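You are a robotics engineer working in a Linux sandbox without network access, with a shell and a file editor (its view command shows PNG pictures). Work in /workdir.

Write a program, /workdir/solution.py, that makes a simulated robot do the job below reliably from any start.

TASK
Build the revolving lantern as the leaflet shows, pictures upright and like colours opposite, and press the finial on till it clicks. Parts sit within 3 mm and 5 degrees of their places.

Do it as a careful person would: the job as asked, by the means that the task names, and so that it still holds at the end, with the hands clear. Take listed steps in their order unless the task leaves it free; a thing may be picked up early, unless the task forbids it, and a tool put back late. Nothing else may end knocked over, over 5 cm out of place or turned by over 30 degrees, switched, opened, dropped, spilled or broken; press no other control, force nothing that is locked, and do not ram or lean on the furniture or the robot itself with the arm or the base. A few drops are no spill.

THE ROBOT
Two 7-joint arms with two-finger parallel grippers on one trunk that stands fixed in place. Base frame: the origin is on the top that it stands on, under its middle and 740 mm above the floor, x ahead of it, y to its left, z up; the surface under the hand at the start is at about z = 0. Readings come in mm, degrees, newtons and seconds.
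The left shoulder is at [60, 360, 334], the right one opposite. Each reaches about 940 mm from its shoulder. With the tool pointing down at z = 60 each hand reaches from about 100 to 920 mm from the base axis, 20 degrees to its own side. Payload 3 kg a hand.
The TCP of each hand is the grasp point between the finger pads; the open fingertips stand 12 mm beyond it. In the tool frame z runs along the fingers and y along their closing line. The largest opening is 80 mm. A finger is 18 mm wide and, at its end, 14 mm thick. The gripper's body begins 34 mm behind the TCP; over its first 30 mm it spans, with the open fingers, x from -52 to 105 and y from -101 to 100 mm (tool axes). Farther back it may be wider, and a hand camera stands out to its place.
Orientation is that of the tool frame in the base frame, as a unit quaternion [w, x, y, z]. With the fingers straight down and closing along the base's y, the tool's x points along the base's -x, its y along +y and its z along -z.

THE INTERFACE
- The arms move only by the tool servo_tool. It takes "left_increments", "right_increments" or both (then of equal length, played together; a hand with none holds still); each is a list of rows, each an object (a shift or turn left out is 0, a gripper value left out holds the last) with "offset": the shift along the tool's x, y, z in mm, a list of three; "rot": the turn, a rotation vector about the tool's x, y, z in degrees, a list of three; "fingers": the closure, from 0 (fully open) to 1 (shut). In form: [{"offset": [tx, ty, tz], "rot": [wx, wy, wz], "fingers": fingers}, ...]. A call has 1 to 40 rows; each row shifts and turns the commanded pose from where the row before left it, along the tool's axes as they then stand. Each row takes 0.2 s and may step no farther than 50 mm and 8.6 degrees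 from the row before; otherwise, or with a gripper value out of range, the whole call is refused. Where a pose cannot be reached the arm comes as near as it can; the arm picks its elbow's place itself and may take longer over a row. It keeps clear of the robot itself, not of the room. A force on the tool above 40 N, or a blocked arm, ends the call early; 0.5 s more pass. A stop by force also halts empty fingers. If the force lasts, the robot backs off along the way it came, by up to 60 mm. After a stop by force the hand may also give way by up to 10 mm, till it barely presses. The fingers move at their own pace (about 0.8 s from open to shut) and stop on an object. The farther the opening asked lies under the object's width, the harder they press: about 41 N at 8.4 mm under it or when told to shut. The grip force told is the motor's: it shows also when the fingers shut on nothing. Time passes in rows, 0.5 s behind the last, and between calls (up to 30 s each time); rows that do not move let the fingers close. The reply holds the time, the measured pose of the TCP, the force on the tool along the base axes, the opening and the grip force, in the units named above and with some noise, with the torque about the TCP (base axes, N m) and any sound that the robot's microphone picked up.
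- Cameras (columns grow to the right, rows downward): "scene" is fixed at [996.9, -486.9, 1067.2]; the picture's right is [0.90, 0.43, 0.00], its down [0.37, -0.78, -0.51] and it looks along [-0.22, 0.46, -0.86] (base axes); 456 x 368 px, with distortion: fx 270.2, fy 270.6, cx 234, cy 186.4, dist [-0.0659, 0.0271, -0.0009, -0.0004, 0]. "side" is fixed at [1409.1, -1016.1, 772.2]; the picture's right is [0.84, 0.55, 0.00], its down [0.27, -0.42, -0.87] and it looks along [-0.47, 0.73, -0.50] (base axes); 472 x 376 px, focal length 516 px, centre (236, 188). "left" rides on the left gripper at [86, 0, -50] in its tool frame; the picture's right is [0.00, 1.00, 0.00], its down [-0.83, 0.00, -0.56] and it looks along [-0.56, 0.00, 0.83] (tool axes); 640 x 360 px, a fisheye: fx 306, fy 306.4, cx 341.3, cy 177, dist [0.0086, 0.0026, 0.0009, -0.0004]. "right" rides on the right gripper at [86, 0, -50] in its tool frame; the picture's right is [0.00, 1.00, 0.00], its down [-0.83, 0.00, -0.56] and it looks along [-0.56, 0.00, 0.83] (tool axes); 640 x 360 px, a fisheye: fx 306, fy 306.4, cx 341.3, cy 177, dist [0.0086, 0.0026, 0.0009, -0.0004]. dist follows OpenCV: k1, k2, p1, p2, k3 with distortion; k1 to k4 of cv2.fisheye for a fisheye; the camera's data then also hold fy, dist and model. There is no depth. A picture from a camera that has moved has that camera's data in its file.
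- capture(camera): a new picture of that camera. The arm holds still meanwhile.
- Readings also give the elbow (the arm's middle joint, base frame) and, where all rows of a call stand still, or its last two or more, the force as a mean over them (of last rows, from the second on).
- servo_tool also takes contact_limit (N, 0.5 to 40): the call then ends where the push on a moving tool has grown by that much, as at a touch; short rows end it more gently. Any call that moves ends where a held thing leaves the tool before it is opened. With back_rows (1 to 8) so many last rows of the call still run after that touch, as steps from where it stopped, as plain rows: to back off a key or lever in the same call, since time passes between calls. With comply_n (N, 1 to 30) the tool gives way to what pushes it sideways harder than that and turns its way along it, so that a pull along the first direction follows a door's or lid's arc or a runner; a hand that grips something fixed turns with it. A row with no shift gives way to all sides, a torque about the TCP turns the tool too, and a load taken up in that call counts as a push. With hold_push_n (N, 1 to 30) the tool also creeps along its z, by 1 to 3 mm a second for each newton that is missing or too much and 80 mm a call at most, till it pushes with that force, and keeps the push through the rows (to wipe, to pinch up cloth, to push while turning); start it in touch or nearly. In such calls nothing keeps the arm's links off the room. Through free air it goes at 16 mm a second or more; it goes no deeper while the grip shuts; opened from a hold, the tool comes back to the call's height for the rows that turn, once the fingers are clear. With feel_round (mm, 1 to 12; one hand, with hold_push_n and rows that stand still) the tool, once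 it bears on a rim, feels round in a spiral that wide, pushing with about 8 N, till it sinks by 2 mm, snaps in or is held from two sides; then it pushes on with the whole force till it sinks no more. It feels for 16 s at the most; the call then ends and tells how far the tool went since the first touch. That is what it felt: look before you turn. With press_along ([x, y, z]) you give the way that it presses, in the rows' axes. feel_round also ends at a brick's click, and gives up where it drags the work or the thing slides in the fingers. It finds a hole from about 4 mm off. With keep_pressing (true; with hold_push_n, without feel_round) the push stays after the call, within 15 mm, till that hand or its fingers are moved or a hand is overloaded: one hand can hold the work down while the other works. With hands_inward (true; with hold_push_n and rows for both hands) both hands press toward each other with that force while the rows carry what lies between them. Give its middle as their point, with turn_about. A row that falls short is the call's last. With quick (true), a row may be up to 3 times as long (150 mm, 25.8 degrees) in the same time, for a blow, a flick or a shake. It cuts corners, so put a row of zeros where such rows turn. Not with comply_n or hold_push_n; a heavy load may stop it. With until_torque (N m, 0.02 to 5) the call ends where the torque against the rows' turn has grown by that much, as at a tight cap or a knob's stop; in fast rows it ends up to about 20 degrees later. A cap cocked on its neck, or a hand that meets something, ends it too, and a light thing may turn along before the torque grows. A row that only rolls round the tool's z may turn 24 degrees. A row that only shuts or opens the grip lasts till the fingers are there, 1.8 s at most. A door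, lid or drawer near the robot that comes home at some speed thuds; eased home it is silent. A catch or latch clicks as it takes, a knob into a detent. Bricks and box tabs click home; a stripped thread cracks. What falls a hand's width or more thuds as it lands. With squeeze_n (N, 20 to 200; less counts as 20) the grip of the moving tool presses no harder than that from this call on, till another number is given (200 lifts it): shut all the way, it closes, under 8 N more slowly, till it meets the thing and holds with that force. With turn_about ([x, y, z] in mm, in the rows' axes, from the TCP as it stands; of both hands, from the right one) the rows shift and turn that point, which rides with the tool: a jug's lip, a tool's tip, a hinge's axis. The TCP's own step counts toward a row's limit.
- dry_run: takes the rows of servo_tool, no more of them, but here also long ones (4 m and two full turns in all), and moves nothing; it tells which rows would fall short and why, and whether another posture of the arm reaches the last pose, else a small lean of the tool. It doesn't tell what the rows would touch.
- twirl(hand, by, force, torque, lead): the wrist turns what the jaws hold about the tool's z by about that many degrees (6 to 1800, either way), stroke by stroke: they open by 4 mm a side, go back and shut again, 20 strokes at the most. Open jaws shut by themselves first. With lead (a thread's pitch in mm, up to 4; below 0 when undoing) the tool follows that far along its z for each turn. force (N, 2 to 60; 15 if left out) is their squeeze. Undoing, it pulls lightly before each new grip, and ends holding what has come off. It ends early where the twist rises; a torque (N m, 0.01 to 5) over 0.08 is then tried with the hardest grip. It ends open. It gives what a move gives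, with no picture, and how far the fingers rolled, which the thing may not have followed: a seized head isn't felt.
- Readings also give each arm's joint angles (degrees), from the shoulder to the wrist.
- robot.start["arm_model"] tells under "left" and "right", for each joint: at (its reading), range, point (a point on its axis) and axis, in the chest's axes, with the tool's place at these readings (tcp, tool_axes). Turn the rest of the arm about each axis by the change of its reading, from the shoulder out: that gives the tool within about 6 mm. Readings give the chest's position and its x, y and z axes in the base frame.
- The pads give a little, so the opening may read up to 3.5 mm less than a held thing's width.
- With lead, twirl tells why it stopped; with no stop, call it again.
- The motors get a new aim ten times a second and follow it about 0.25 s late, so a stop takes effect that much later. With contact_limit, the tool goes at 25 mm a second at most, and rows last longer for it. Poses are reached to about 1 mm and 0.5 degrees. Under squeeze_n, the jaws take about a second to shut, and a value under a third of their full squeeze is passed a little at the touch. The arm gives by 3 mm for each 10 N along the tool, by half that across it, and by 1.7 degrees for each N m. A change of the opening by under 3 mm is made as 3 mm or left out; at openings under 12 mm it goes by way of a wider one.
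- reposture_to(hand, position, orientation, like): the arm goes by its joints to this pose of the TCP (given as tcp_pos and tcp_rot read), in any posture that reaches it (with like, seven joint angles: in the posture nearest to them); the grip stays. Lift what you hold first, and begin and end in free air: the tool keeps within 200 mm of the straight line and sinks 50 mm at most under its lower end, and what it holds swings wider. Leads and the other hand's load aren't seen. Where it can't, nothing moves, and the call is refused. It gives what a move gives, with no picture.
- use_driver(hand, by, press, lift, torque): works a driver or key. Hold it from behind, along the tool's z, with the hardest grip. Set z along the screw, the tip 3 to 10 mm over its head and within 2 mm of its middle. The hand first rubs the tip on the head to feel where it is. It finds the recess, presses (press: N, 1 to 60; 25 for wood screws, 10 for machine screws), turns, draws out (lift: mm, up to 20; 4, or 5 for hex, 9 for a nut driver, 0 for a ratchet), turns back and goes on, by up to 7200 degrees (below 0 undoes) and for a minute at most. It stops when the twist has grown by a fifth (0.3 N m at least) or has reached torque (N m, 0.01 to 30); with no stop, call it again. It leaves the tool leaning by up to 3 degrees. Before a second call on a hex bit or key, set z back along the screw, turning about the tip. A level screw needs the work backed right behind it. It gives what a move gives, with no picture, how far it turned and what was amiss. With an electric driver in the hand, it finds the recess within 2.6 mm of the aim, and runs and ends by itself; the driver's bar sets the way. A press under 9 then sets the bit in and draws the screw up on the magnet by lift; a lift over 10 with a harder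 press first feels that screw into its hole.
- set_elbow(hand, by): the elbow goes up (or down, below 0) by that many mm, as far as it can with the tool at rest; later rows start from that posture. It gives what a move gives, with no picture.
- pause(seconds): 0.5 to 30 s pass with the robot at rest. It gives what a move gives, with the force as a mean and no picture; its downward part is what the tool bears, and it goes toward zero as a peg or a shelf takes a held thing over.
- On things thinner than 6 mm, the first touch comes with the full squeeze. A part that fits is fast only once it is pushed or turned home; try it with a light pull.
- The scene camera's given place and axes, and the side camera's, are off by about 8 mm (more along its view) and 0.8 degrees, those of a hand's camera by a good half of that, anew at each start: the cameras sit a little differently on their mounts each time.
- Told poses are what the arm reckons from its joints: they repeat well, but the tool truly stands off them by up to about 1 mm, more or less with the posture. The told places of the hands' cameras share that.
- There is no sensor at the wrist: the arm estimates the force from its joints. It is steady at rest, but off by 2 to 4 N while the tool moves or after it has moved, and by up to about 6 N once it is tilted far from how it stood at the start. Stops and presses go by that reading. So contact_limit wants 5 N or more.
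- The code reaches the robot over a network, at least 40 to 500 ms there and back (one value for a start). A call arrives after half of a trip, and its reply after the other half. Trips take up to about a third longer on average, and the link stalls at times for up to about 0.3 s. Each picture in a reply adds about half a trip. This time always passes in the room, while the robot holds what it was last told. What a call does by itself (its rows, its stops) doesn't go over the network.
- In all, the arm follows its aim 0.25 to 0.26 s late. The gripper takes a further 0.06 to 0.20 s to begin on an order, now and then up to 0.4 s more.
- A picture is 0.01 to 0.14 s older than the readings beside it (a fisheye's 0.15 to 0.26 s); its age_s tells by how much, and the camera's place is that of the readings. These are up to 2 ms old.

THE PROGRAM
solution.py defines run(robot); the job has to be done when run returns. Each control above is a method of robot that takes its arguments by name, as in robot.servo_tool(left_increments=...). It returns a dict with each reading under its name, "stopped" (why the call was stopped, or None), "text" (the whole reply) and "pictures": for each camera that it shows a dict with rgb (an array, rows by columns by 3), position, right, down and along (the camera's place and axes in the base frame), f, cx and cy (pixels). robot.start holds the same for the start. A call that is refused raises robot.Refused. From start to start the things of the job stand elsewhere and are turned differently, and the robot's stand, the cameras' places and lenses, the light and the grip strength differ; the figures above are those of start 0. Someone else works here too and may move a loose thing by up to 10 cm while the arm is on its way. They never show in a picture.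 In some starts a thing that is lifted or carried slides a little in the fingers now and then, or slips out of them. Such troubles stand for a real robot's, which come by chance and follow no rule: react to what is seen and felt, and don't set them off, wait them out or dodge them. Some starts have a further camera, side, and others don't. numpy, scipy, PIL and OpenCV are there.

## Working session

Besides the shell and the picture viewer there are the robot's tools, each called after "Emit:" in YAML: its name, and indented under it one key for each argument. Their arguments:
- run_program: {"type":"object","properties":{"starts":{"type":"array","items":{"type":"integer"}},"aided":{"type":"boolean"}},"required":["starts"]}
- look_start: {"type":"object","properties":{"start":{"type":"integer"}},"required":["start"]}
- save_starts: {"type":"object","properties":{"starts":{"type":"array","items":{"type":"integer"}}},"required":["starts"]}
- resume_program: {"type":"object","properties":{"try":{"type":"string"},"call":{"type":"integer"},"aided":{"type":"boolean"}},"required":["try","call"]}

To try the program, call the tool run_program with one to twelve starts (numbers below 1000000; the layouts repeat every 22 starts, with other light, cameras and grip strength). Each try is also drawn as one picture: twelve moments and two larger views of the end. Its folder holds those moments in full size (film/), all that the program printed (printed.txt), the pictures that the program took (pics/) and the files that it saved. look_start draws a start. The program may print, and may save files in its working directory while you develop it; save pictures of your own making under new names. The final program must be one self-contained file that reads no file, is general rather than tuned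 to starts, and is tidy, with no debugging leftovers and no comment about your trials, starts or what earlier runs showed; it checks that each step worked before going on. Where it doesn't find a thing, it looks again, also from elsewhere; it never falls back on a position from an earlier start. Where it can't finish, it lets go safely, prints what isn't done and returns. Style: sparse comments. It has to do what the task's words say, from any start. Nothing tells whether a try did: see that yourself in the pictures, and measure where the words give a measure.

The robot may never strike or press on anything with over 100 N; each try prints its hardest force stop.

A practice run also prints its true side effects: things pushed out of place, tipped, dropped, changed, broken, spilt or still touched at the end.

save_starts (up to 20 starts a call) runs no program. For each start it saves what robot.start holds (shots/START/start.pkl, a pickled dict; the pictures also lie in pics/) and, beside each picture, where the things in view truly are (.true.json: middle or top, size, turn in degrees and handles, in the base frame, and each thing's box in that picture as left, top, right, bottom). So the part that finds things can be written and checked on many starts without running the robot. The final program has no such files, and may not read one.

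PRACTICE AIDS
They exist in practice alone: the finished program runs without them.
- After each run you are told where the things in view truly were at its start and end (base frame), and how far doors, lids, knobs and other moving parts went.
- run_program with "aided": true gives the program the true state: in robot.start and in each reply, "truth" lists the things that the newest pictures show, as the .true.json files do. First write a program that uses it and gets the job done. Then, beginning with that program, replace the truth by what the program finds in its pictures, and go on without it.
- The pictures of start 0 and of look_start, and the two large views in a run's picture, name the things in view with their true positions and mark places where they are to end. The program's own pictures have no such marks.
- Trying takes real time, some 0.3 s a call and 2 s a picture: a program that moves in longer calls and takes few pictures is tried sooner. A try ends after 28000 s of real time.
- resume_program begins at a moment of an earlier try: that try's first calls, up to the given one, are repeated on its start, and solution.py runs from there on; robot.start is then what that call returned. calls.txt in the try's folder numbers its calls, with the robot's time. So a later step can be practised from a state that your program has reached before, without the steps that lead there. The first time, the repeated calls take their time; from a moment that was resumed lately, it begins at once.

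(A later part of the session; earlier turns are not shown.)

```bash
cd /workdir && cat src/h_plan.py src/i_body.py src/j_build.py
```

```text
# ---------------------------------------------------------------- planning

SWIVELS = np.arange(-60, 61, 15.)
FINGER_BALLS = 12


def cover(solids, radius=8.):
    """Balls that fill the given solids."""
    balls = []
    for s in solids:
        r = min(radius, max(s.half.min(), 4))
        inner = np.maximum(s.half - r, 0)
        points = grid(*(np.linspace(-h, h, int(np.ceil(h / 9)) + 1) for h in inner))
        if s.form != 'box':
            points[:, :2] *= np.minimum(1, inner[0] / (np.hypot(*points[:, :2].T) + 1e-9))[:, None]
        balls.append(np.c_[apply(s.pose, points), np.full(len(points), r)])
    return np.vstack(balls)


def rate(arm, poses, ways, gap, solids, now):
    """How well the arm goes straight from each tool pose along each of the ways, and the joints at the first way's end.

    The score is 0 where the arm falls short or touches a solid."""
    scores, starts = np.zeros(len(poses)), np.zeros((len(poses), 7))
    ways = np.array([np.broadcast_to(way, (len(poses), 3)) for way in ways])
    steps = (np.linalg.norm(ways, axis=2).max(1) // 25).astype(int) + 1
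    level_jaws = np.abs(poses[:, 2, 1]) < .2
    index, room = np.flatnonzero(level_jaws & arm.may_reach(poses)), np.full(len(poses), 30.)
    for way, t in [(ways[0], 0)] + [(way, (i + 1) / n) for way, n in zip(ways, steps) for i in range(n)]:
        gaps = clearances(solids, placed_balls(moved(poses[index], t * way[index]), arm.hand_balls(gap)), 15)
        body = np.where(gaps[:, :FINGER_BALLS].min(1) > .5, gaps[:, FINGER_BALLS:].min(1), 0)
        room[index] = np.minimum(room[index], 2 * body)
        index = index[room[index] > 0]
    if not len(index):
        return scores, starts
    index, swivel = np.repeat(index, len(SWIVELS)), np.tile(SWIVELS, len(index))
    room, joints = room[index], arm.solve(poses[index], swivel)[None]
    for leg in range(len(ways) + 1):
        if leg:
            goals = moved(poses[index], ways[leg - 1, index])
            joints = np.concatenate([joints, arm.follow(joints[0], goals, steps[leg - 1])[None]])
        keep = ~np.isnan(joints[leg, :, 0])
        if keep.any():
            room[keep] = np.minimum(room[keep], clearances(solids, arm.balls(joints[leg, keep]), 30).min(1))
        keep &= room > 0
        if not keep.any():
            return scores, starts
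        index, swivel, room, joints = index[keep], swivel[keep], room[keep], joints[:, keep]
    bend = -np.degrees(joints[:, :, 3].max(0))
    ease = np.exp(-np.abs(swivel) / 250 - np.abs(joints[1] - now).max(1) / 25) * (.4 + .6 * ramp(bend, 35, 60))
    score = (1 - np.exp(-(room / 8)**1.6)) * ease
    order = np.argsort(score)
    scores[index[order]], starts[index[order]] = score[order], joints[1, order]
    return scores, starts


def route(arm, start, goal, tool_balls, solids, margin):
    """Joint poses that lead from start to goal in straight legs, clear of the solids; None if none do."""
    def room(q):
        return clearances(solids, arm.balls(q, tool_balls), 40).min(1)

    ends = np.array([start, goal])
    end_tcp, end_room = arm.frames(ends)[:, 7, :3, 3], room(ends)

    def clear(a, b):
        q = np.linspace(a, b, int(np.abs(a - b).max() / .04) + 3)
        tcp = arm.frames(q)[:, 7, :3, 3]
        strays = np.linalg.norm(tcp - np.linspace(tcp[0], tcp[-1], len(q)), axis=1).max()
        if strays > 170 or tcp[:, 2].min() < min(tcp[0, 2], tcp[-1, 2]) - 35:
            return False
        # The margin is less near the two ends, where things may be close.
        near = np.linalg.norm(tcp[:, None] - end_tcp, axis=2) / 8 + end_room - 2
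        return bool((room(q) > np.minimum(margin, near.min(1))).all())

    if clear(start, goal):
        return [goal]
    random = np.random.default_rng(0)
    share = random.choice([0, .25, .5, .75, 1], (240, 1), p=[.27, .14, .18, .14, .27])
    vias, rise = start + share * (goal - start), np.linspace(20, 330, 240)[:, None]
    aside = random.normal([-.25, 0, 0], [.25, .25, 0], (240, 3)) * random.choice([0, 1, 1], (240, 1))
    vias = arm.follow(vias, moved(arm.frames(vias)[:, 7], rise * (UP + aside)), 4)
    share, vias = share[~np.isnan(vias[:, 0]), 0], vias[~np.isnan(vias[:, 0])]
    share, vias = share[room(vias) > margin], vias[room(vias) > margin]
    firsts, lasts = [], []
    for t, via in zip(share, vias):
        first, last = t < 1 and clear(start, via), t > 0 and clear(via, goal)
        if first and last:
            return [via, goal]
        for a, b in [(via, b) for b in lasts[-4:] if first] + [(a, via) for a in firsts[-4:] if last]:
            if clear(a, b):
                return [a, b, goal]
        firsts += [via] * bool(first)
        lasts += [via] * bool(last)
    return None


# ---------------------------------------------------------------- moving and looking

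Load = namedtuple('Load', 'name in_hand start carrier origin')
CAMERA = pose(86, 0, -50, pitch=-34)
# Tool poses (point, heading, tilt, spin) from which the right hand looks the table over; the left mirrors them.
SURVEY = (((700, -200, 390), 0, 0, -100), ((600, -330, 400), 0, -15, 180), ((720, -480, 380), 0, 0, 90),
          ((720, -160, 380), 10, 5, 100), ((790, -110, 340), 15, 25, 15), ((790, -430, 340), 0, 25, 0))
PARKING = ((520, -470, 440), 0, 0, 90)


class Body:
    """The robot with what it knows of its surroundings."""

    def __init__(self, robot):
        self.robot, self.state = robot, robot.start
        self.arms = {hand: Arm(hand, self.state['chest position']) for hand in HANDS}
        self.scene, self.clutter = Scene(), []
        self.loads = dict.fromkeys(HANDS)
        self.mounts = {hand: np.eye(4) for hand in HANDS}
        self.greys = {hand: np.full(3, 128.) for hand in HANDS}

    def call(self, control, **arguments):
        try:
            self.state = getattr(self.robot, control)(**arguments)
        except self.robot.Refused as refusal:
            raise Failed(f'a move was refused: {refusal}')
        return self.state['stopped']

    def tool(self, hand):
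        T = moved(np.eye(4), self.state[hand + '_tcp_pos'])
        T[:3, :3] = Rotation.from_quat(np.roll(self.state[hand + '_tcp_rot'], -1)).as_matrix()
        return T

    def joints(self, hand):
        return self.arms[hand].from_readings(self.state[hand + '_joint angles'])

    def gap(self, hand):
        return self.state[hand + '_finger_gap']

    def force(self, hand):
        return np.array(self.state[hand + '_ft_force'], float)

    def held(self, hand):
        return self.tool(hand) @ self.loads[hand].in_hand

    def obstacles(self, but=(), scene=None):
        return (scene or self.scene).solids(but) + self.clutter + [TABLE, box(200, 900, 0, 130, 245)]

    def glide(self, hand, T, speed=150., gap=None, **options):
        """Moves the tool straight to T or, with a contact limit, till it touches."""
        change = inv(self.tool(hand)) @ T
        shift, turn = change[:3, 3], rotvec(change[:3, :3])
        n = int(max(np.linalg.norm(shift) / (.2 * speed), np.linalg.norm(turn) / 6)) + 1
        rows = [{'offset': (shift @ twist(np.r_[0, 0, 0, turn * i / n])[:3, :3] / n).tolist(),
                 'rot': (turn / n).tolist()} for i in range(n)]
        if gap is not None:
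            rows[0]['fingers'] = 1 - gap / 80
        for i in range(0, n, 40):
            stopped = self.call('servo_tool', **{hand + '_increments': rows[i:i + 40]}, **options)
            if stopped and 'contact_limit' not in options:
                raise Failed(f'the {hand} arm was stopped: {stopped}')
            if stopped:
                return

    def nudge(self, hand, shift, speed=150., **options):
        self.glide(hand, moved(self.tool(hand), shift), speed, **options)

    def fingers(self, hand, gap, **options):
        self.call('servo_tool', **{hand + '_increments': [{'fingers': 1 - gap / 80}]}, **options)

    def travel(self, hand, goal):
        """Takes the arm to the joint pose by a clear way."""
        arm, load = self.arms[hand], self.loads[hand]
        balls = arm.hand_balls(self.gap(hand))
        if load:
            balls = np.vstack([balls, cover(solids_of(kind_of(load.name), load.in_hand))])
        other = OTHER[hand]
        other_balls = self.arms[other].balls(self.joints(other), [(0, -55, -50, 75), (0, 55, -50, 75), (50, 0, -60, 75)])
        solids = self.obstacles() + [ball(b[3], 0)._replace(pose=pose(*b[:3])) for b in other_balls[0]]
        for margin in (25, 12, 4):
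            legs = route(arm, self.joints(hand), goal, balls, solids, margin)
            if legs:
                break
        else:
            raise Failed(f'the {hand} arm finds no clear way')
        for q in legs:
            T = arm.frames(q)[0, 7]
            stopped = self.call('reposture_to', hand=hand, position=T[:3, 3].tolist(), like=arm.to_readings(q),
                                orientation=np.roll(Rotation.from_matrix(T[:3, :3]).as_quat(), 1).tolist())
            if stopped:
                raise Failed(f'the {hand} arm was stopped on its way: {stopped}')

    def posture(self, hand, point, heading, tilt, spin):
        s = self.arms[hand].side
        T = tool_pose(np.multiply(point, [1, s, 1]), heading * s, tilt, spin * s)
        return self.arms[hand].solve(T[None], np.zeros(1))[0]

    def park(self, hand):
        q = self.posture(hand, *PARKING)
        if np.abs(q - self.joints(hand)).max() > .1:
            self.travel(hand, q)

    def look(self, hand, past_load=True):
        self.call('pause', seconds=.5)
        view = View(self.robot.capture(camera=hand)['pictures'][hand], hand, self.tool(hand), self.gap(hand))
        view.pose = view.told @ self.mounts[hand]
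        self.greys[hand] = view.balance(self.greys[hand])
        if past_load and self.loads[hand]:
            view.fingers += solids_of(self.loads[hand].name, self.held(hand))
        return view

    def survey(self):
        views = []
        for hand in HANDS:
            self.park(OTHER[hand])
            for viewpoint in SURVEY:
                self.travel(hand, self.posture(hand, *viewpoint))
                views.append(self.look(hand))
        return views

    def get_bearings(self):
        """Rises clear of the table, looks it over, sets the cameras' mounts right and finds all parts."""
        for hand in HANDS:
            self.nudge(hand, UP * max(0, 420 - self.tool(hand)[2, 3]), 220, gap=80)
        self.scene.poses['unknown'] = pose()
        self.park('right')
        views = self.survey()
        del self.scene.poses['unknown']
        self.mounts = calibrate(views)
        for v in views:
            v.pose = v.told @ self.mounts[v.hand]
        self.scene.find_leaflets(views)
        for kind in LOOSE:
            if kind in ('base', 'finial'):
                maps = Maps(views, self.scene.solids(), y_range=(-680, 640))
            if self.scene.find(kind, views, maps) <= FOUND:
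                raise Failed(f'the {kind} is nowhere to be seen')
        change = self.scene.refine(views)
        self.mounts = {hand: self.mounts[hand] @ change[hand] for hand in HANDS}
        for name in [n for n in self.scene.poses if kind_of(n) != 'leaflet']:
            self.scene.move(name, self.scene.measure(name, views, reaches=(5, 2))[0])
        self.clutter = Maps(views, self.scene.solids(), (500, 920), (-560, 560)).clutter()
        return views


# ---------------------------------------------------------------- how each part is handled

def grips(tips, tilts, along=(0,), aside=(0,)):
    """Grips from above that bring the fingertips down to the given height."""
    return np.array([tool_pose((x, y, tips + 12 * np.cos(np.radians(t)) + 9 * abs(np.sin(np.radians(t)))), 0, t)
                     for t, x, y in grid(tilts, along, aside)])


def turns(count):
    return np.array([pose(yaw=a) for a in np.arange(count) * 360 / count])


def lying_grip(yaw, tilt):
    """A grip on the lying finial from any side."""
    middle = pose(6.6 * abs(np.sin(np.radians(yaw))), yaw=yaw)
    back = (1.5 + 9 * abs(np.sin(np.radians(tilt))) - 9.5) / np.cos(np.radians(tilt)) + 12
    return inv(FINIAL_REST) @ middle @ tool_pose((0, 0, 9.5), 0, tilt) @ pose(z=-back)


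# turns: how often a grip repeats around the part; width: between the pads; opening: on the way to it;
# entry: length of the way into its seat; support: what it is built on; seats: its places there.
Handling = namedtuple('Handling', 'grips turns width opening entry support seats')
ROUND = 24
HANDLING = {
    'light': Handling(grips(6.5, range(-50, 51, 10)), ROUND, 40, 56, 4, 'base', [pose(z=18)]),
    'spindle': Handling(grips(60, range(-50, 51, 10)), ROUND, 6, 26, 12, 'light', [pose(z=6)]),
    'drum': Handling(grips(57, range(-40, 41, 10)), ROUND, 14, 34, 54, 'light', [pose(z=33)]),
    'post': Handling(grips(98, range(-50, 51, 5)), 4, 16, 30, 11, 'base', [pose(x, y, 7) for x, y in CORNERS]),
    'panel': Handling(grips(88, range(-30, 31, 5), (-25, 0, 25)), 2, 4, 16, 121, 'base', turns(4) @ pose(0, 53, 18)),
    'frame': Handling(grips(1.5, range(-30, 31, 10), aside=(-53.15, 53.15)), 4, 33.5, 52, 11, 'base', [pose(z=128)]),
    'roof': Handling(grips(37, range(-50, 51, 10)), 4, 26, 46, 8, 'frame', [pose(z=4)]),
    'finial': Handling(np.array([tool_pose((0, 0, 9.5), 0, s * t) @ pose(z=-7.5) for t in range(65, 86, 5)
                                 for s in (-1, 1)]), ROUND, 21, 42, 8, 'roof', [pose(z=53)]),
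}
LYING_SIDES = grid(range(0, 360, 15), range(-40, 41, 10))
LYING_GRIPS = np.array([lying_grip(*side) for side in LYING_SIDES])
HOVER = 60.
# Where to try next if a part stands on the rim of its seat.
PECKS = np.vstack([[(0, 0), (0, 0)], circle(1.3, 4)[[0, 2, 1, 3]], circle(2.3, 8)[[1, 5, 3, 7, 0, 4, 2, 6]]])

Grasp = namedtuple('Grasp', 'hand name grip start')


def level(T):
    return pose(*T[:3, 3], yaw_of(T))


def facing(seat, T, count):
    """The seat turned about its axis as near to T as the part's symmetry allows."""
    yaw = yaw_of(inv(seat) @ T)
    return seat @ pose(yaw=yaw if count == ROUND else np.round(yaw * count / 360) * 360 / count)


def refit(view, shape, T, others, pivot, tight, wide):
    """A pose near T or, if that fits clearly better, one farther off; its share; and whether it is the latter."""
    near = fit([view], shape, T, tight, others, pivot, (5, 2))
    far = fit([view], shape, T, wide, others, pivot, (14, 7, 4, 2))
    return (*far, True) if far[1] > near[1] + .15 else (*near, False)


# ---------------------------------------------------------------- picking and placing

class Hands(Body):
    def call(self, control, **arguments):
        stopped = super().call(control, **arguments)
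        for hand, load in self.loads.items():
            if load and self.gap(hand) < .55 * HANDLING[kind_of(load.name)].width:
                self.scene.poses[load.name], self.loads[hand] = self.held(hand), None
                raise Missing(load.name, 'slipped out of the fingers')
        return stopped

    def locate(self, hand, name):
        """Measures a part from close by, with the stand that it is in."""
        view, before = self.look(hand), self.scene.poses[name]
        whole = self.scene.carriers.get(name, name)
        T, share = self.scene.measure(whole, [view])
        if share < .35:
            raise Missing(whole)
        self.scene.move(whole, T)
        if whole != name:
            start = T @ SEATS[whole][name] if whole in SEATS else self.scene.poses[name]
            leans = (-2, 0, 2) if kind_of(name) == 'panel' else (0,)
            fits = [self.scene.measure(name, [view], start @ pose(roll=lean), (7, 4, 2)) for lean in leans]
            T, share = max(fits, key=lambda f: f[1])
            if share < .25:
                raise Missing(name)
            self.scene.move(name, T)
        if np.linalg.norm((self.scene.poses[name] - before)[:3, 3]) > 9:
            raise Failed(f'the {kind_of(name)} has been shifted')

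    def grasp(self, grasp):
        hand, name, grip, start = grasp
        h = HANDLING[kind_of(name)]
        self.park(OTHER[hand])
        self.fingers(hand, h.opening)
        self.travel(hand, start)
        self.locate(hand, name)
        goal = self.scene.poses[name] @ grip
        self.glide(hand, moved(goal, 28 * UP), 60)
        self.glide(hand, goal, 25, contact_limit=8)
        if np.linalg.norm((self.tool(hand) - goal)[:3, 3]) > 2.5:
            raise Missing(name, 'could not be reached')
        self.fingers(hand, 0)
        if not .55 * h.width < self.gap(hand) < h.width + (12 if name == 'finial' else 3):
            raise Missing(name, 'was missed')

    def pick(self, grasp):
        hand, name = grasp.hand, grasp.name
        self.grasp(grasp)
        T, carrier = self.scene.poses.pop(name), self.scene.carriers.pop(name, None)
        in_hand = inv(self.tool(hand)) @ T
        in_hand[1, 3] = inv(grasp.grip)[1, 3]
        origin = level(inv(self.scene.poses[carrier]) @ T) if carrier else T
        self.loads[hand] = Load(name, in_hand, grasp.start, carrier, origin)
        self.nudge(hand, 25 * UP, 30)
        self.nudge(hand, (HOVER - 25) * UP, 80)

    def release(self, hand, T, carrier=None):
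        """Lets go of the part, which then is at T, and rises."""
        name, self.loads[hand] = self.loads[hand].name, None
        self.scene.poses[name] = T
        if carrier:
            self.scene.carriers[name] = carrier
        self.fingers(hand, HANDLING[kind_of(name)].opening)
        self.nudge(hand, 45 * UP, 60)

    def set_down(self, hand, T):
        """Lowers the part from over T till it rests on the table."""
        goal = T @ inv(self.loads[hand].in_hand)
        self.glide(hand, moved(goal, 12 * UP), 50)
        self.glide(hand, moved(goal, -5 * UP), 12, contact_limit=5)
        self.release(hand, T)

    def sight(self, hand, support, first=False):
        """Measures the held part and what it goes on in one picture; tells how the part sits in the hand."""
        view, name, scene = self.look(hand, past_load=False), self.loads[hand].name, self.scene
        T, _, slid = refit(view, SHAPES[kind_of(name)], self.held(hand), scene.solids(), view.tool,
                           [.7, .7, .5, .3, .7, .3], [4, .7, 4, .3, 5, .3])
        if slid:
            self.loads[hand] = self.loads[hand]._replace(in_hand=inv(view.tool) @ T)
        whole, held = scene.carriers.get(support, support), solids_of(name, T)
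        firm = [whole] + [n for n in scene.riders(whole) if kind_of(n) in ('post', 'frame', 'roof')]
        shape = [s for n in firm for s in solids_of(n, inv(scene.poses[whole]) @ scene.poses[n])]
        wide, start = [6, 6, 1, .2, .2, 6], level(scene.poses[whole])
        start[2, 3] *= not first
        found, share, _ = refit(view, shape, start, scene.solids(firm) + held, start,
                                wide if first else [.5, .5, .4, .1, .1, .3], wide)
        if first and share < .3:
            raise Missing(whole)
        scene.move(whole, level(found))
        if first and support != whole:
            scene.poses[support] = fit([view], SHAPES[support], scene.poses[support], [.7, .7, .3, 0, 0, .5],
                                       scene.solids([support]) + held, reaches=(4, 2))[0]
        return inv(view.tool) @ T

    def insert(self, hand, support, seat):
        """Brings the held part from over its seat down into it, and lets go."""
        name = self.loads[hand].name
        h = HANDLING[kind_of(name)]

        def goal(rise, aside=(0, 0)):
            T = facing(level(self.scene.poses[support]) @ seat, self.held(hand), h.turns)
            return moved(T @ inv(in_hand), [*aside, rise])

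        def short():
            return (self.tool(hand) - goal(0))[2, 3]

        in_hand = self.sight(hand, support, first=True)
        self.glide(hand, goal(h.entry + 9), 40)
        in_hand, lift = self.sight(hand, support), h.entry + 3
        for aside in PECKS:
            self.glide(hand, goal(lift, aside), 15)
            self.glide(hand, goal(-5, aside), 15, contact_limit=6)
            in_hand = self.sight(hand, support)
            log('   SHORT', name, short(), (self.tool(hand) - goal(0))[:2, 3])  #DEV
            if short() < h.entry - 3 and (short() > 1.5 or name == 'finial'):
                self.nudge(hand, -(short() + 8) * UP, 10, contact_limit=30 if name == 'finial' else 12)
                in_hand = self.sight(hand, support)
                log('   PUSHED', name, short(), (self.tool(hand) - goal(0))[:2, 3])  #DEV
            if short() < 2.4:
                return self.release(hand, goal(0) @ in_hand, self.scene.carriers.get(support, support))
            lift = short() + 3
        raise Failed(f'the {kind_of(name)} does not go into its place')

    def put_back(self, hand):
        load = self.loads[hand]
        self.travel(hand, load.start)
        if load.carrier:
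            self.insert(hand, load.carrier, load.origin)
        else:
            self.set_down(hand, load.origin)

    def check(self, hand, name):
        """Looks whether a part that was let go sits in its place; if it does not, it counts as loose again."""
        seat = self.scene.poses[name]
        T, share, _ = refit(self.look(hand), SHAPES[kind_of(name)], seat, self.scene.solids([name]), seat,
                            [1, 1, .3, .5, .5, 1], [5, 5, 2, 3, 3, 4])
        off = inv(seat) @ T
        if share < .25:
            raise Missing(name, 'does not show in its place')
        if np.linalg.norm(off[:3, 3]) > 3 or lean_of(off) > 5:
            self.scene.poses[name] = T
            del self.scene.carriers[name]
            raise Failed(f'the {kind_of(name)} does not sit right')

    def seek(self, name, hand):
        """Finds a thing anew: looks from where the hand is, then from the best points of the survey."""
        kind, scene, last = kind_of(name), self.scene, self.scene.poses[name][:3, 3]
        lost = [name] + scene.riders(name)

        def remoteness(lookout):
            eye = apply(inv(self.arms[lookout[0]].frames(lookout[1])[0, 7] @ CAMERA), last)
            return np.linalg.norm(eye)**3 / eye[2]**2

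        views = [self.look(hand)]
        for hand, q in sorted([(h, self.posture(h, *v)) for h in HANDS for v in SURVEY], key=remoteness)[:6]:
            self.park(OTHER[hand])
            self.travel(hand, q)
            views.append(self.look(hand))
            if len(views) < 3:
                continue
            for carrier, seat in self.vacancies(name):
                T, share = scene.measure(name, views, seat, (5, 2))
                if share > .45:
                    scene.poses[name], scene.carriers[name] = T, carrier
                    return
            if kind in PROBES:
                span = 50 * len(views)
                maps = Maps(views, scene.solids(lost), (max(last[0] - span, 440), min(last[0] + span, 960)),
                            (last[1] - span, last[1] + span))
                if scene.find(kind, views, maps) > FOUND:
                    scene.carriers.pop(name, None)
                    return
        raise Failed(f'the {kind} is nowhere to be seen')

    def vacancies(self, name):
        """The free places for a part in the lantern and in the stands, as (carrier, pose)."""
        kind, scene, places = kind_of(name), self.scene, []
        if kind in HANDLING and scene.carriers.get(HANDLING[kind].support, HANDLING[kind].support) == 'base':
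            places += [('base', level(scene.poses[HANDLING[kind].support]) @ seat) for seat in HANDLING[kind].seats]
        places += [(stand, scene.poses[stand] @ seats[name]) for stand, seats in SEATS.items() if name in seats]
        taken = [T for other, T in scene.poses.items() if kind_of(other) == kind and other != name]
        return [(c, T) for c, T in places if all(np.linalg.norm((T - other)[:3, 3]) > 20 for other in taken)]
```

```bash
cd /workdir && cat src/k_builder.py; cat dev/hooks.py dev/x2.py dev/mock.py dev/mk.sh dev/build.py dev/res.py dev/lg.sh
```

```text
# ---------------------------------------------------------------- choosing what to do

Reach = namedtuple('Reach', 'scores grips starts')
Plan = namedtuple('Plan', 'score grasp seat start')
GOOD = .1
STAND_PLAY = 41.


def merit(plans):
    return np.prod([plan.score + .01 for plan in plans])


def outlook(grips):
    """Upright grips on the middle are best; a camera that leans over the fingers sees less of what they hold."""
    lean = grips[:, 0, 2]
    sight = np.exp(-(lean / np.where(lean > 0, .6, 1.1))**2 - (grips[:, 0, 3] / 50)**2)
    return .3 + .7 * sight / sight.max()


def slides(balls, shift, others, room):
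    """Whether balls can be moved by shift while they keep that much room, or as much as they have now."""
    path = balls + np.linspace(0, 1, int(np.linalg.norm(shift) / 8) + 2)[:, None, None] * np.r_[shift, 0]
    gaps = clearances(others, path, 20).min(1)
    return gaps.min() > min(room, gaps[0] - .5)


class Planner(Hands):
    def __init__(self, robot):
        super().__init__(robot)
        self.homes, self.yellow = {}, set()
        self.doubt, self.random = 0., np.random.default_rng(0)

    def parts(self, kind):
        return sorted(name for name in self.scene.poses if kind_of(name) == kind)

    def waiting(self, kind):
        return [name for name in self.parts(kind) if self.scene.carriers.get(name) != 'base']

    def finished(self):
        """The scene as it will be when only the finial is left."""
        scene = self.scene.copy()
        for kind, h in list(HANDLING.items())[:-1]:
            scene.poses.update(zip(self.parts(kind), level(scene.poses[h.support]) @ np.array(h.seats)))
        return scene

    def reach(self, hand, kind, poses, ways, solids, grips=None):
        """For a part at each pose and each grip: the score, the grip turned as is best, and the joints to start in."""
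        h = HANDLING[kind]
        turned = turns(h.turns) @ h.grips[:, None] if grips is None else grips[:, None]
        tools = np.asarray(poses)[:, None, None] @ turned
        shape = tools.shape[:3]
        ways = [np.broadcast_to(np.reshape(way, (-1, 1, 1, 3)), shape + (3,)).reshape(-1, 3) for way in ways]
        scores, starts = rate(self.arms[hand], tools.reshape(-1, 4, 4), ways, h.opening, solids, self.joints(hand))
        scores *= 1 - self.doubt * self.random.random(len(scores))**.3
        at = (*np.indices(shape[:2]), scores.reshape(shape).argmax(2))
        return Reach(scores.reshape(shape)[at], turned[at[1:]], starts.reshape(shape + (7,))[at])

    def seatings(self, kind, scene):
        h = HANDLING[kind]
        seats = level(scene.poses[h.support]) @ np.array(h.seats)
        return [self.reach(hand, kind, seats, [(h.entry + 30) * UP], self.obstacles(scene=scene)) for hand in HANDS]

    def plans(self, name, poses, scene, seatings, but=()):
        """The best plan for a part from each of the poses to each of its seats."""
        kind = kind_of(name)
        picks = [self.reach(hand, kind, poses, [HOVER * UP], self.obstacles([name, *but], scene)) for hand in HANDS]
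        scores = np.stack([pick.scores[:, None] * place.scores for pick, place in zip(picks, seatings)], 2)
        scores *= outlook(HANDLING[kind].grips)

        def best(i, seat):
            a, k = np.unravel_index(scores[i, seat].argmax(), scores.shape[2:])
            grasp = Grasp(HANDS[a], name, picks[a].grips[i, k], picks[a].starts[i, k])
            return Plan(scores[i, seat, a, k], grasp, seat, seatings[a].starts[seat, k])

        return [[best(i, seat) for seat in range(scores.shape[1])] for i in range(len(poses))]

    def prospects(self, name, poses, scene):
        plans = self.plans(name, poses, scene, self.seatings(kind_of(name), scene))
        return np.array([row[0].score for row in plans])

    def assign(self, kind, scene, seatings, but=()):
        """Shares the free seats out among the waiting parts of a kind, with like colours opposite."""
        h, names = HANDLING[kind], self.waiting(kind)
        seats = (scene.poses[h.support] @ np.array(h.seats))[:, :3, 3]
        taken = {name: np.linalg.norm(seats - scene.poses[name][:3, 3], axis=1).argmin()
                 for name in self.parts(kind) if name not in names}
        table = [self.plans(name, [scene.poses[name]], scene, seatings, but)[0] for name in names]
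        orders = itertools.permutations(set(range(len(seats))) - set(taken.values()))
        if kind == 'panel':
            orders = [order for order in orders if len({(seat + (name in self.yellow)) % 2 for name, seat in
                                                        [*taken.items(), *zip(names, order)]}) == 1]
        return max(([row[seat] for row, seat in zip(table, order)] for order in orders), key=merit)

    def most_urgent(self, kind, plans):
        """The hardest of the good plans goes first, unless it gets easier once other parts are out of its way."""
        if max(plan.score for plan in plans) < GOOD:
            return max(plans, key=lambda plan: plan.score)
        alone = self.assign(kind, self.scene, self.seatings(kind, self.scene), self.waiting(kind))
        return min([(a.score**3 / plan.score**2, plan) for a, plan in zip(alone, plans) if plan.score >= GOOD],
                   key=lambda option: option[0])[1]

    def shifts(self, whole, kind):
        """What it would do for the parts of a kind to slide a stand or the base this way or that."""
        scene, movers = self.scene, [whole] + self.scene.riders(whole)
        T, seatings = scene.poses[whole], self.seatings(kind, scene)
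        empty = [stand for stand in SEATS if not scene.riders(stand)]
        balls = cover([s for name in movers for s in solids_of(name, scene.poses[name])])
        # A panel would slide along its slot.
        steps = grid([0], range(-80, 81, 8), [0]) if whole == 'panel stand' else grid(*[range(-72, 73, 18)] * 2, [0])
        for shift in steps @ T[:3, :3].T:
            if (np.linalg.norm((T - self.homes[whole])[:2, 3] + shift[:2]) < STAND_PLAY
                    and slides(balls, shift, scene.solids(movers + empty) + self.clutter, 4)):
                trial = scene.copy()
                trial.move(whole, moved(T, shift))
                plans = self.assign(kind, trial, self.seatings(kind, trial) if whole == 'base' else seatings)
                bump = 1 if slides(balls, shift, scene.solids(movers), 4) else .2
                yield merit(plans) * bump * np.exp(-np.linalg.norm(shift) / 100), whole, shift

    def handle(self, whole, shift):
        """The best grasp on a part by which to drag what it stands in, with its score."""
        kind, riders = 'panel' if whole == 'panel stand' else 'post', self.scene.riders(whole)
        h, best = HANDLING[kind], (0, None)
        every = (turns(h.turns)[:, None] @ h.grips).reshape(-1, 4, 4)
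        for hand, name in itertools.product(HANDS, set(self.parts(kind)) & set(riders)):
            at, ways = [self.scene.poses[name]], [HOVER * UP, shift, shift + HOVER * UP]
            free = self.reach(hand, kind, at, ways[:1], self.obstacles([name]), every)
            pull = self.reach(hand, kind, at, ways, self.obstacles([whole] + riders), every)
            scores = np.minimum(free.scores, pull.scores)[0] * np.tile(outlook(h.grips), h.turns)
            k = scores.argmax()
            if scores[k] > best[0]:
                best = scores[k], Grasp(hand, name, every[k], pull.starts[0, k])
        return best

    def holds_on_finial(self, poses, scene):
        """For each hand, the ways to take the lying finial from any side; best is across it."""
        across = .3 + .7 * np.cos(np.radians(LYING_SIDES[:, 0]))**2
        found = [self.reach(hand, 'finial', poses, [HOVER * UP], self.obstacles(['finial'], scene), LYING_GRIPS)
                 for hand in HANDS]
        return [(reach, reach.scores * across) for reach in found]

    def finial_in_reach(self, poses, scene):
        return np.max([reach.scores.max(1) for reach, _ in self.holds_on_finial(poses, scene)], 0)

    def strokes(self, name, worth):
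        """Pushes that take a part to a better place: what each is worth, where the post starts, and its way."""
        T, others, found = self.scene.poses[name], self.scene.solids([name]) + self.clutter, []
        balls = cover(solids_of(name, T))
        middle = balls[0, :3] if name == 'finial' else T[:3, 3]
        for heading in range(0, 360, 15):
            along = pose(yaw=heading)[:3, 0]
            back = ((middle - balls[:, :3]) @ along + balls[:, 3]).max() + 13
            start = pose(*(middle - back * along)[:2], 2.5, heading)
            post = cover(solids_of('post', start))
            for length in (20, 35, 55, 80, 110):
                shift, way = length * along, (length + 5) * along
                if not (middle[0] + shift[0] < max(middle[0], 880) and clearances(others, post).min() > 4
                        and slides(balls, shift, others, 8) and slides(post, way, others, 4)):
                    break
                found.append((moved(T, shift), np.exp(-length / 100), start, way))
        if not found:
            raise Failed(f'the {name} is hemmed in')
        ends, shortness, starts, ways = (np.array(x) for x in zip(*found))
        values = worth(ends)
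        return values * (values > GOOD) * shortness, starts, ways

    def sweeps(self, hand, strokes):
        values, starts, ways = strokes
        reach = self.reach(hand, 'post', starts, [HOVER * UP, ways, ways + HOVER * UP], self.obstacles())
        return reach._replace(scores=reach.scores * values[:, None])


# ---------------------------------------------------------------- building

class Builder(Planner):
    def drag(self, kind, plans):
        """Slides a stand or the base a little, by a part in it, so that more parts of the kind can be built in."""
        options = [option for whole in (kind + ' stand', 'base') for option in self.shifts(whole, kind)]
        for value, whole, shift in sorted(options, key=lambda option: -option[0]):
            if value < 2 * merit(plans):
                break
            score, grasp = self.handle(whole, shift)
            if score > GOOD:
                log('DRAG', whole, grasp.name, grasp.hand, shift.round(), round(value, 3), round(merit(plans), 3), round(score, 2))  #DEV
                self.grasp(grasp)
                before = self.tool(grasp.hand)
                self.nudge(grasp.hand, shift, 20, contact_limit=10)
                self.scene.move(whole, moved(self.scene.poses[whole], (self.tool(grasp.hand) - before)[:3, 3]))
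                self.fingers(grasp.hand, HANDLING[kind_of(grasp.name)].opening)
                self.nudge(grasp.hand, HOVER * UP, 60)
                self.locate(grasp.hand, grasp.name)
                return True
        return False

    def rake(self, name, worth):
        """Pushes a low part that the hands cannot get at, with a post, to a place of more worth."""
        posts = [post for post in self.parts('post') if len(self.waiting('panel')) == 4]
        strokes, options = self.strokes(name, worth), [(0, None, None)]
        for hand in HANDS:
            sweeps = self.sweeps(hand, strokes).scores.max(0)
            for post in posts:
                pick = self.reach(hand, 'post', [self.scene.poses[post]], [HOVER * UP], self.obstacles([post]))
                scores = sweeps * pick.scores[0] * outlook(HANDLING['post'].grips)
                k = scores.argmax()
                options.append((scores[k], k, Grasp(hand, post, pick.grips[0, k], pick.starts[0, k])))
        score, k, grasp = max(options, key=lambda option: option[0])
        log('RAKE', name, score, grasp and grasp[:2], k)  #DEV
        if score < .01:
            return False
        hand = grasp.hand
        self.pick(grasp)
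        for _ in range(4):
            sweeps = self.sweeps(hand, strokes)
            i = sweeps.scores[:, k].argmax()
            if not sweeps.scores[i, k]:
                break
            start = strokes[1][i] @ sweeps.grips[i, k]
            log('STROKE', strokes[0][i], sweeps.scores[i, k], strokes[1][i][:3, 3], strokes[2][i])  #DEV
            self.travel(hand, sweeps.starts[i, k])
            self.glide(hand, start, 25, contact_limit=6)
            self.nudge(hand, strokes[2][i], 15, contact_limit=8)
            self.nudge(hand, -3 * unit(strokes[2][i]), 15)
            self.nudge(hand, HOVER * UP, 60)
            self.scene.move(name, moved(self.scene.poses[name], strokes[2][i] - 5 * unit(strokes[2][i])))
            self.seek(name, hand)
            if worth([self.scene.poses[name]])[0] > GOOD:
                break
            strokes = self.strokes(name, worth)
        self.put_back(hand)
        return True

    def carry_finial(self):
        """Lays the finial down where and how it can be taken for the last step."""
        T, finished = self.scene.poses['finial'], self.finished()
        taken = self.scene.solids(['finial']) + self.clutter + solids_of('frame', self.homes['frame'])
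        spots = grid(range(550, 851, 30), range(-450, 451, 30), [10], [0])
        spots = spots[clearances(taken, spots) > 48]
        poses = np.array([pose(x, y) @ turn @ FINIAL_REST for x, y, _, _ in spots for turn in turns(ROUND)])
        values = self.prospects('finial', poses, finished).reshape(len(spots), ROUND)
        values = np.prod([np.roll(values, k, 1) for k in (-1, 0, 1)], 0).ravel()**(1 / 3)
        # Failing that, it goes where the other hand can take it over.
        shared = [self.reach(hand, 'finial', poses, [HOVER * UP], self.obstacles(['finial'], finished),
                             np.array([lying_grip(0, 0), lying_grip(180, 0)])).scores.max(1) for hand in HANDS]
        values = np.maximum(values, .3 * np.min(shared, 0) + .002)
        options = [(0, None, None, None)]
        for hand, (pick, scores) in zip(HANDS, self.holds_on_finial([T], self.scene)):
            ks = np.argsort(-scores[0])[:min(16, (scores > 0).sum())]
            if len(ks):
                put = self.reach(hand, 'finial', poses, [HOVER * UP], self.obstacles(['finial']), LYING_GRIPS[ks])
                total = values[:, None] * put.scores * scores[0, ks]**2
                i, j = np.unravel_index(total.argmax(), total.shape)
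                grasp = Grasp(hand, 'finial', LYING_GRIPS[ks[j]], pick.starts[0, ks[j]])
                options.append((total[i, j], grasp, poses[i], put.starts[i, j]))
                log('   carry option', hand, LYING_SIDES[ks[j]], scores[0, ks[j]], put.scores[i, j], values[i], poses[i][:2, 3], yaw_of(poses[i] @ inv(FINIAL_REST)))  #DEV
        score, grasp, spot, start = max(options, key=lambda option: option[0])
        if not score:
            return False
        self.pick(grasp)
        self.travel(grasp.hand, start)
        self.set_down(grasp.hand, spot)
        self.find_finial(grasp.hand)
        return True

    def find_finial(self, hand):
        """The finial may roll or turn as it is let go."""
        view, (x, y) = self.look(hand), self.scene.poses['finial'][:2, 3]
        maps = Maps([view], self.scene.solids(['finial']), (x - 70, x + 70), (y - 70, y + 70))
        if self.scene.find('finial', [view], maps) <= FOUND:
            raise Missing('finial')

    def bring_out_finial(self):
        """Fetches the finial early if it would be out of reach once the lantern stands."""
        def in_reach(scene):
            return self.finial_in_reach([self.scene.poses['finial']], scene)[0] > 2 * GOOD

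        if not in_reach(self.finished()):
            if not in_reach(self.scene):
                self.rake('finial', lambda poses: self.finial_in_reach(poses, self.scene) / 2)
            if in_reach(self.scene):
                self.carry_finial()

    def make_room(self, kind, plans):
        if kind in ('post', 'panel'):
            return self.drag(kind, plans)
        if kind == 'finial':
            return self.carry_finial()
        return kind in LOOSE and self.rake(kind, lambda poses: self.prospects(kind, poses, self.scene))

    def add(self, kind):
        """Builds in one part of that kind, after making room if need be."""
        for tries_left in (3, 2, 1, 0):
            plans = self.assign(kind, self.scene, self.seatings(kind, self.scene))
            log('PLANS', [(p.grasp.name, p.grasp.hand[0], p.seat, round(float(p.score), 2)) for p in plans])  #DEV
            if min(p.score for p in plans) > (GOOD if kind == 'light' else 2.5 * GOOD) or not tries_left or not self.make_room(kind, plans):
                break
        plan = self.most_urgent(kind, plans)
        hand, h = plan.grasp.hand, HANDLING[kind]
        if not plan.score:
            raise Failed(f'the {kind} is out of reach')
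        log('JOB', plan.grasp.name, hand, plan.seat, round(plan.score, 2), 'tilt', round(np.degrees(np.arcsin(-inv(plan.grasp.grip)[0, 2]))))  #DEV
        self.pick(plan.grasp)
        self.travel(hand, plan.start)
        self.insert(hand, h.support, h.seats[plan.seat])
        self.check(hand, plan.grasp.name)

    def recover(self, trouble):
        """Frees the hands, and looks for what went missing."""
        low = min(HANDS, key=lambda hand: self.tool(hand)[2, 3])
        if not self.loads[low]:
            self.fingers(low, min(self.gap(low) + 12, 80))
        self.nudge(low, np.clip(260 - self.tool(low)[2, 3], 0, 50) * UP, 40)
        if isinstance(trouble, Missing):
            self.seek(trouble.name, low)
            self.homes[trouble.name] = self.scene.poses[trouble.name]
        for hand in HANDS:
            if self.loads[hand]:
                self.put_back(hand)

    def persist(self, action, *arguments):
        trouble = None
        for self.doubt in (0, 0, .3, .5, .6, .6):
            try:
                if trouble:
                    self.recover(trouble)
                if action == self.add and not self.waiting(*arguments):
                    return
                return action(*arguments)
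            except Failed as failure:
                log('TROUBLE', failure)  #DEV
                trouble = failure
        raise trouble

    def begin(self):
        views = self.get_bearings()
        self.homes = dict(self.scene.poses)
        self.yellow = set(sorted(self.parts('panel'), key=lambda panel: self.scene.yellowness(panel, views))[2:])

    def build(self):
        for kind in HANDLING:
            if kind != 'finial' and self.waiting(kind):
                self.persist(self.bring_out_finial)
            while self.waiting(kind):
                self.persist(self.add, kind)
                checkpoint(self, f'{kind}{len(self.waiting(kind))}')  #DEV

    def withdraw(self):
        """Sets down what the hands still hold, and takes them out of the way."""
        for hand in HANDS:
            for action in (self.put_back, self.lower, self.park):
                try:
                    if self.loads[hand] or action == self.park:
                        action(hand)
                except Failed as failure:
                    print(failure)

    def lower(self, hand):
        self.nudge(hand, -self.tool(hand)[2, 3] * UP, 25, contact_limit=6)
        self.release(hand, self.held(hand))


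import pickle, time, traceback, base64, zlib
np.set_printoptions(precision=2, suppress=True, linewidth=200)
VIEWS, FITS, NCALL, LAST = [], [], [0], [0]
def log(*a): print(*a, file=open('log.txt', 'a'))
def v6(T): return np.r_[T[:3, 3], rotvec(T[:3, :3])]
_call = Body.call
def call(self, control, **kw):
    r = _call(self, control, **kw); NCALL[0] += 1; LAST[0] = NCALL[0]
    h = kw.get('hand') or ('left' if 'left_increments' in kw else 'right' if 'right_increments' in kw else getattr(self, 'lasthand', 'right'))
    self.lasthand = h
    o = {k: v for k, v in kw.items() if k not in ('hand', 'position', 'orientation', 'like', 'left_increments', 'right_increments', 'seconds')}
    snd = self.state.get('sound') or self.state.get('sounds') or ''
    log(f"  [{NCALL[0]} {self.state['time_s']}] {control[:5]} {h[0]} {o or ''} p{self.tool(h)[:3,3]} F{self.force(h)} M{np.array(self.state[h+'_moment'])} g{self.gap(h)} {(r or '')[:75]} {snd}")
    print(NCALL[0], self.state['text'], file=open('text.txt', 'a'))
    return r
Body.call = call
_look = Body.look
def look(self, hand):
    v = _look(self, hand); NCALL[0] += 1; v.index = len(VIEWS); VIEWS.append(v); log(f'  view {v.index} {hand}'); return v
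Body.look = look
_fit = fit
def fit(views, shape, T, spread, others, pivot=None, *a, **k):
    kind = ([n for n, s in SHAPES.items() if s is shape] + ['lantern'])[0]
    X, share = _fit(views, shape, T, spread, others, pivot, *a, **k)
    if len(views) < 4:
        P = T if pivot is None else pivot
        FITS.append(([v.index for v in views], kind, T, X, share, others, spread, pivot, [tuple(s) for s in shape]))
        log(f'  fit {len(FITS)-1} {kind} v{[v.index for v in views]} share {share:.2f} d{v6(inv(P) @ X @ inv(T) @ P)} at {X[:3,3]} yaw {yaw_of(X):.1f} lean {lean_of(X):.1f}')
    return X, share
def checkpoint(self, tag):
    d = {k: v for k, v in self.__dict__.items() if k not in ('robot', 'state', 'arms', 'scene')}
    d['loads'] = {h: l and tuple(l) for h, l in self.loads.items()}
    pickle.dump((d, self.scene.__dict__, LAST[0]), open(f'cp_{tag}.pkl', 'wb')); log(f'== {tag} call {LAST[0]} t {self.state["time_s"]}')
def restore(self, blob):
    d, sc, NCALL[0] = pickle.loads(zlib.decompress(base64.b64decode(blob)))
    self.__dict__.update(d); self.scene.__dict__.update(sc); self.loads = {h: l and Load(*l) for h, l in d['loads'].items()}
def dump():
    vs = [dict({k: x for k, x in v.__dict__.items() if k not in ('maps', 'image', 'fingers')}, fingers=[tuple(s) for s in v.fingers], grey=np.median((v.rgb / (v.image + 1e-6)).reshape(-1, 3)[::7], 0)) for v in VIEWS]
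    fs = [f[:5] + ([tuple(s) for s in f[5]],) + f[6:] for f in FITS]
    pickle.dump((vs, fs), open('fits.pkl', 'wb'))


def job(b, kind):
    names = [n for n in b.scene.poses if kind_of(n) == kind and b.scene.carriers.get(n) != 'base']
    done = [b.scene.poses[n] for n in b.scene.poses if kind_of(n) == kind and b.scene.carriers.get(n) == 'base']
    seats = [s for s in PLACES[kind] if all(np.linalg.norm((b.scene.poses['base'] @ s - T)[:3, 3]) > 20 for T in done)]
    t = time.process_time(); plans = b.plans(names, seats)
    if kind == 'panel': plans = [p for p in plans if any(p.seat is s for s in PLACES['panel'][int(p.name[-1]) % 2::2])]
    best = [max([p for p in plans if p.seat is s], key=lambda p: p.score) for s in seats]
    log('PLANS', [(p.name, p.hand, round(p.score, 2)) for p in best], round(time.process_time() - t, 1))
    best = [p for p in best if p.score > 0]
    p = min(best, key=lambda p: p.score)
    log('JOB', p.name, p.hand, p.score, 'grip', v6(p.grip), 'tilt', 180 - lean_of(p.grip), 'seat', p.seat[:3, 3])
    b.pick(p); checkpoint(b, 'held_' + p.name.replace('#', '')); b.place(p); checkpoint(b, p.name.replace('#', ''))


def run(robot):
    b = Hands(robot)
    try:
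        if 'BLOB' in globals(): restore(b, BLOB)
        else: b.get_bearings(); checkpoint(b, 'survey')
        for kind in KINDS:
            while any(kind_of(n) == kind and b.scene.carriers.get(n) != 'base' for n in b.scene.poses): job(b, kind)
        for h in HANDS: b.park(h)
    except Exception:
        log(traceback.format_exc()); print('EXC')
    dump()

KINDS = ['light', 'spindle', 'drum', 'post', 'panel', 'frame', 'roof']
# kinematic dry run of the whole plan, no pictures
import build,sys
build.load('/workdir/dev/hooks.py')
from data import *
import sol,time
from feas2 import scene
LOG=[]
sol.log=lambda *a: LOG.append(' '.join(map(str,a)))
sol.checkpoint=lambda *a: None
def clutter(s):
    fn=rundir(s)+'/clutter.pkl'
    if not os.path.exists(fn): pickle.dump([tuple(c) for c in Maps(survey(s),scene(s).solids(),(500,920),(-560,560)).clutter()],open(fn,'wb'))
    return [Solid(*c) for c in pickle.load(open(fn,'rb'))]
class Rob:
    class Refused(Exception): pass
class Mock(Builder):
    def __init__(self,s):
        r=Rob(); r.start=pickle.load(open(f'/workdir/shots/{s%22}/start.pkl','rb')); super().__init__(r); self.scene=scene(s%22)
        if s>=22:
            g=np.random.default_rng(s)
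            for _ in range(200):
                n=LOOSE[g.integers(8)]; d=np.r_[g.uniform(-70,70,2),0]; T=moved(self.scene.poses[n],d)
                b=cover(solids_of(n,T))
                if 480<b[:,0].min() and b[:,0].max()<925 and clearances(self.scene.solids([n]+self.scene.riders(n)),b).min()>12: self.scene.move(n,T); LOG.append(f'MOVED {n} {d}'); break
        self.q={h:self.posture(h,*PARKING) for h in HANDS}; self.g=dict.fromkeys(HANDS,80.); self.homes=dict(self.scene.poses)
        P=sorted(self.parts('panel'),key=lambda n:self.scene.poses[n][0,3]); self.yellow={P[1],P[3]}; self.n=0; self.clutter=clutter(s%22); self.room=(99,)
    def tool(self,h): return self.arms[h].frames(self.q[h])[0,7]
    def joints(self,h): return self.q[h]
    def gap(self,h): return self.g[h]
    def call(self,control,**k):
        self.n+=1
        if control=='reposture_to': self.q[k['hand']]=self.arms[k['hand']].from_readings(k['like'])
    def glide(self,h,T,*a,**k):
        self.n+=1; q=self.arms[h].follow(self.q[h][None],T[None],6)[0]
        if np.isnan(q[0]): LOG.append(f'SHORTFALL {h} {T[:3,3]}'); raise Failed('falls short')
        self.q[h]=q; c=clearances(self.scene.solids(),self.arms[h].balls(q)).min(); self.room=min(self.room,(round(float(c)),LOG[-1][:18]))
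    def fingers(self,h,g,**k): self.g[h]=g or HANDLING[kind_of(self.target)].width
    def grasp(self,g): self.target=g.name; super().grasp(g)
    def locate(self,*a): pass
    def seek(self,*a): pass
    def check(self,*a): pass
    def find_finial(self,*a): pass
    def sight(self,h,*a,**k): return self.loads[h].in_hand
if __name__=='__main__':
  for s in map(int,sys.argv[1:]):
    LOG.clear(); b=Mock(s); t=time.time(); end='ok'
    try: b.build(); b.withdraw()
    except Failed as e: end=f'FAILED {e}'
    open(f'/tmp/mock{s}.txt','w').write('\n'.join(LOG))
    out=[]
    for l in LOG:
        w=l.split()
        if w[0]=='JOB': out.append(f'{w[1][:2]}{w[2][0]}{w[6]}:{w[4].lstrip("0")}')
        elif w[0] in('DRAG','STROKE','TROUBLE','SHORTFALL','MOVED'): out.append('<'+' '.join(w if w[0]!='STROKE' else [w[0],w[2][:4]]+w[-4:])[:60]+'>')
        elif w[0]=='RAKE': out.append(f'<RAKE {w[1]} {float(w[2]):.2f}>')
        elif w[0]=='carry': out.append('<carry>')
    print(s,end,b.room,f'{time.time()-t:.0f}s',' '.join(out),flush=True)
#!/bin/bash
export OMP_NUM_THREADS=1 OPENBLAS_NUM_THREADS=1; cd /workdir/dev; a=(); b=(); i=0
for s in "$@"; do if (( i++ % 2 )); then b+=($s); else a+=($s); fi; done
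python mock.py ${a[@]} > /tmp/a.txt 2>&1 & sleep 2; python mock.py ${b[@]} > /tmp/b.txt 2>&1; wait; cat /tmp/a.txt /tmp/b.txt | sort -n -s
import glob,sys,re
def text(files,final=False):
    out=''.join(open(f).read() for f in files)
    if final: out=''.join(l for l in out.splitlines(True) if not l.rstrip().endswith('#DEV'))
    return out
def load(*extra):
    import types
    m=types.ModuleType('sol'); src=text(sorted(glob.glob('/workdir/src/[a-x]_*.py'))+list(extra))
    open('/tmp/sol_all.py','w').write(src)
    exec(compile(src,'/tmp/sol_all.py','exec'),m.__dict__); sys.modules['sol']=m
    return m
if __name__=='__main__':
    final='final' in sys.argv
    extra=[a for a in sys.argv[1:] if a.endswith('.py')]
    open('/workdir/solution.py','w').write(text(sorted(glob.glob('/workdir/src/[a-x]_*.py'))+extra,final))
# usage: res.py RUN TAG xfile [call]  -> solution.py that restores the checkpoint
import sys,pickle,zlib,base64,build,glob
run,tag,x=sys.argv[1:4]
d,sc,n=pickle.load(open(f'/workdir/runs/{run}/cp_{tag}.pkl','rb'))
if len(sys.argv)>4: n=int(sys.argv[4])
blob=base64.b64encode(zlib.compress(pickle.dumps((d,sc,n)))).decode()
open('/workdir/solution.py','w').write(build.text(sorted(glob.glob('/workdir/src/[a-x]_*.py'))+['/workdir/dev/hooks.py','/workdir/dev/'+x])+f'\nBLOB = {blob!r}\n')
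print('try',run,'call',n)
#!/bin/bash
# short log: no pauses/repos/plain servos
sed -n "${2:-1,\$}p" /workdir/runs/$1/log.txt | grep -v -E "\] (pause|repos)|^  view|servo .  p" | sed -e 's/the force on the tool changed.*//' -e "s/'contact_limit'/cl/" | cut -c1-190
```

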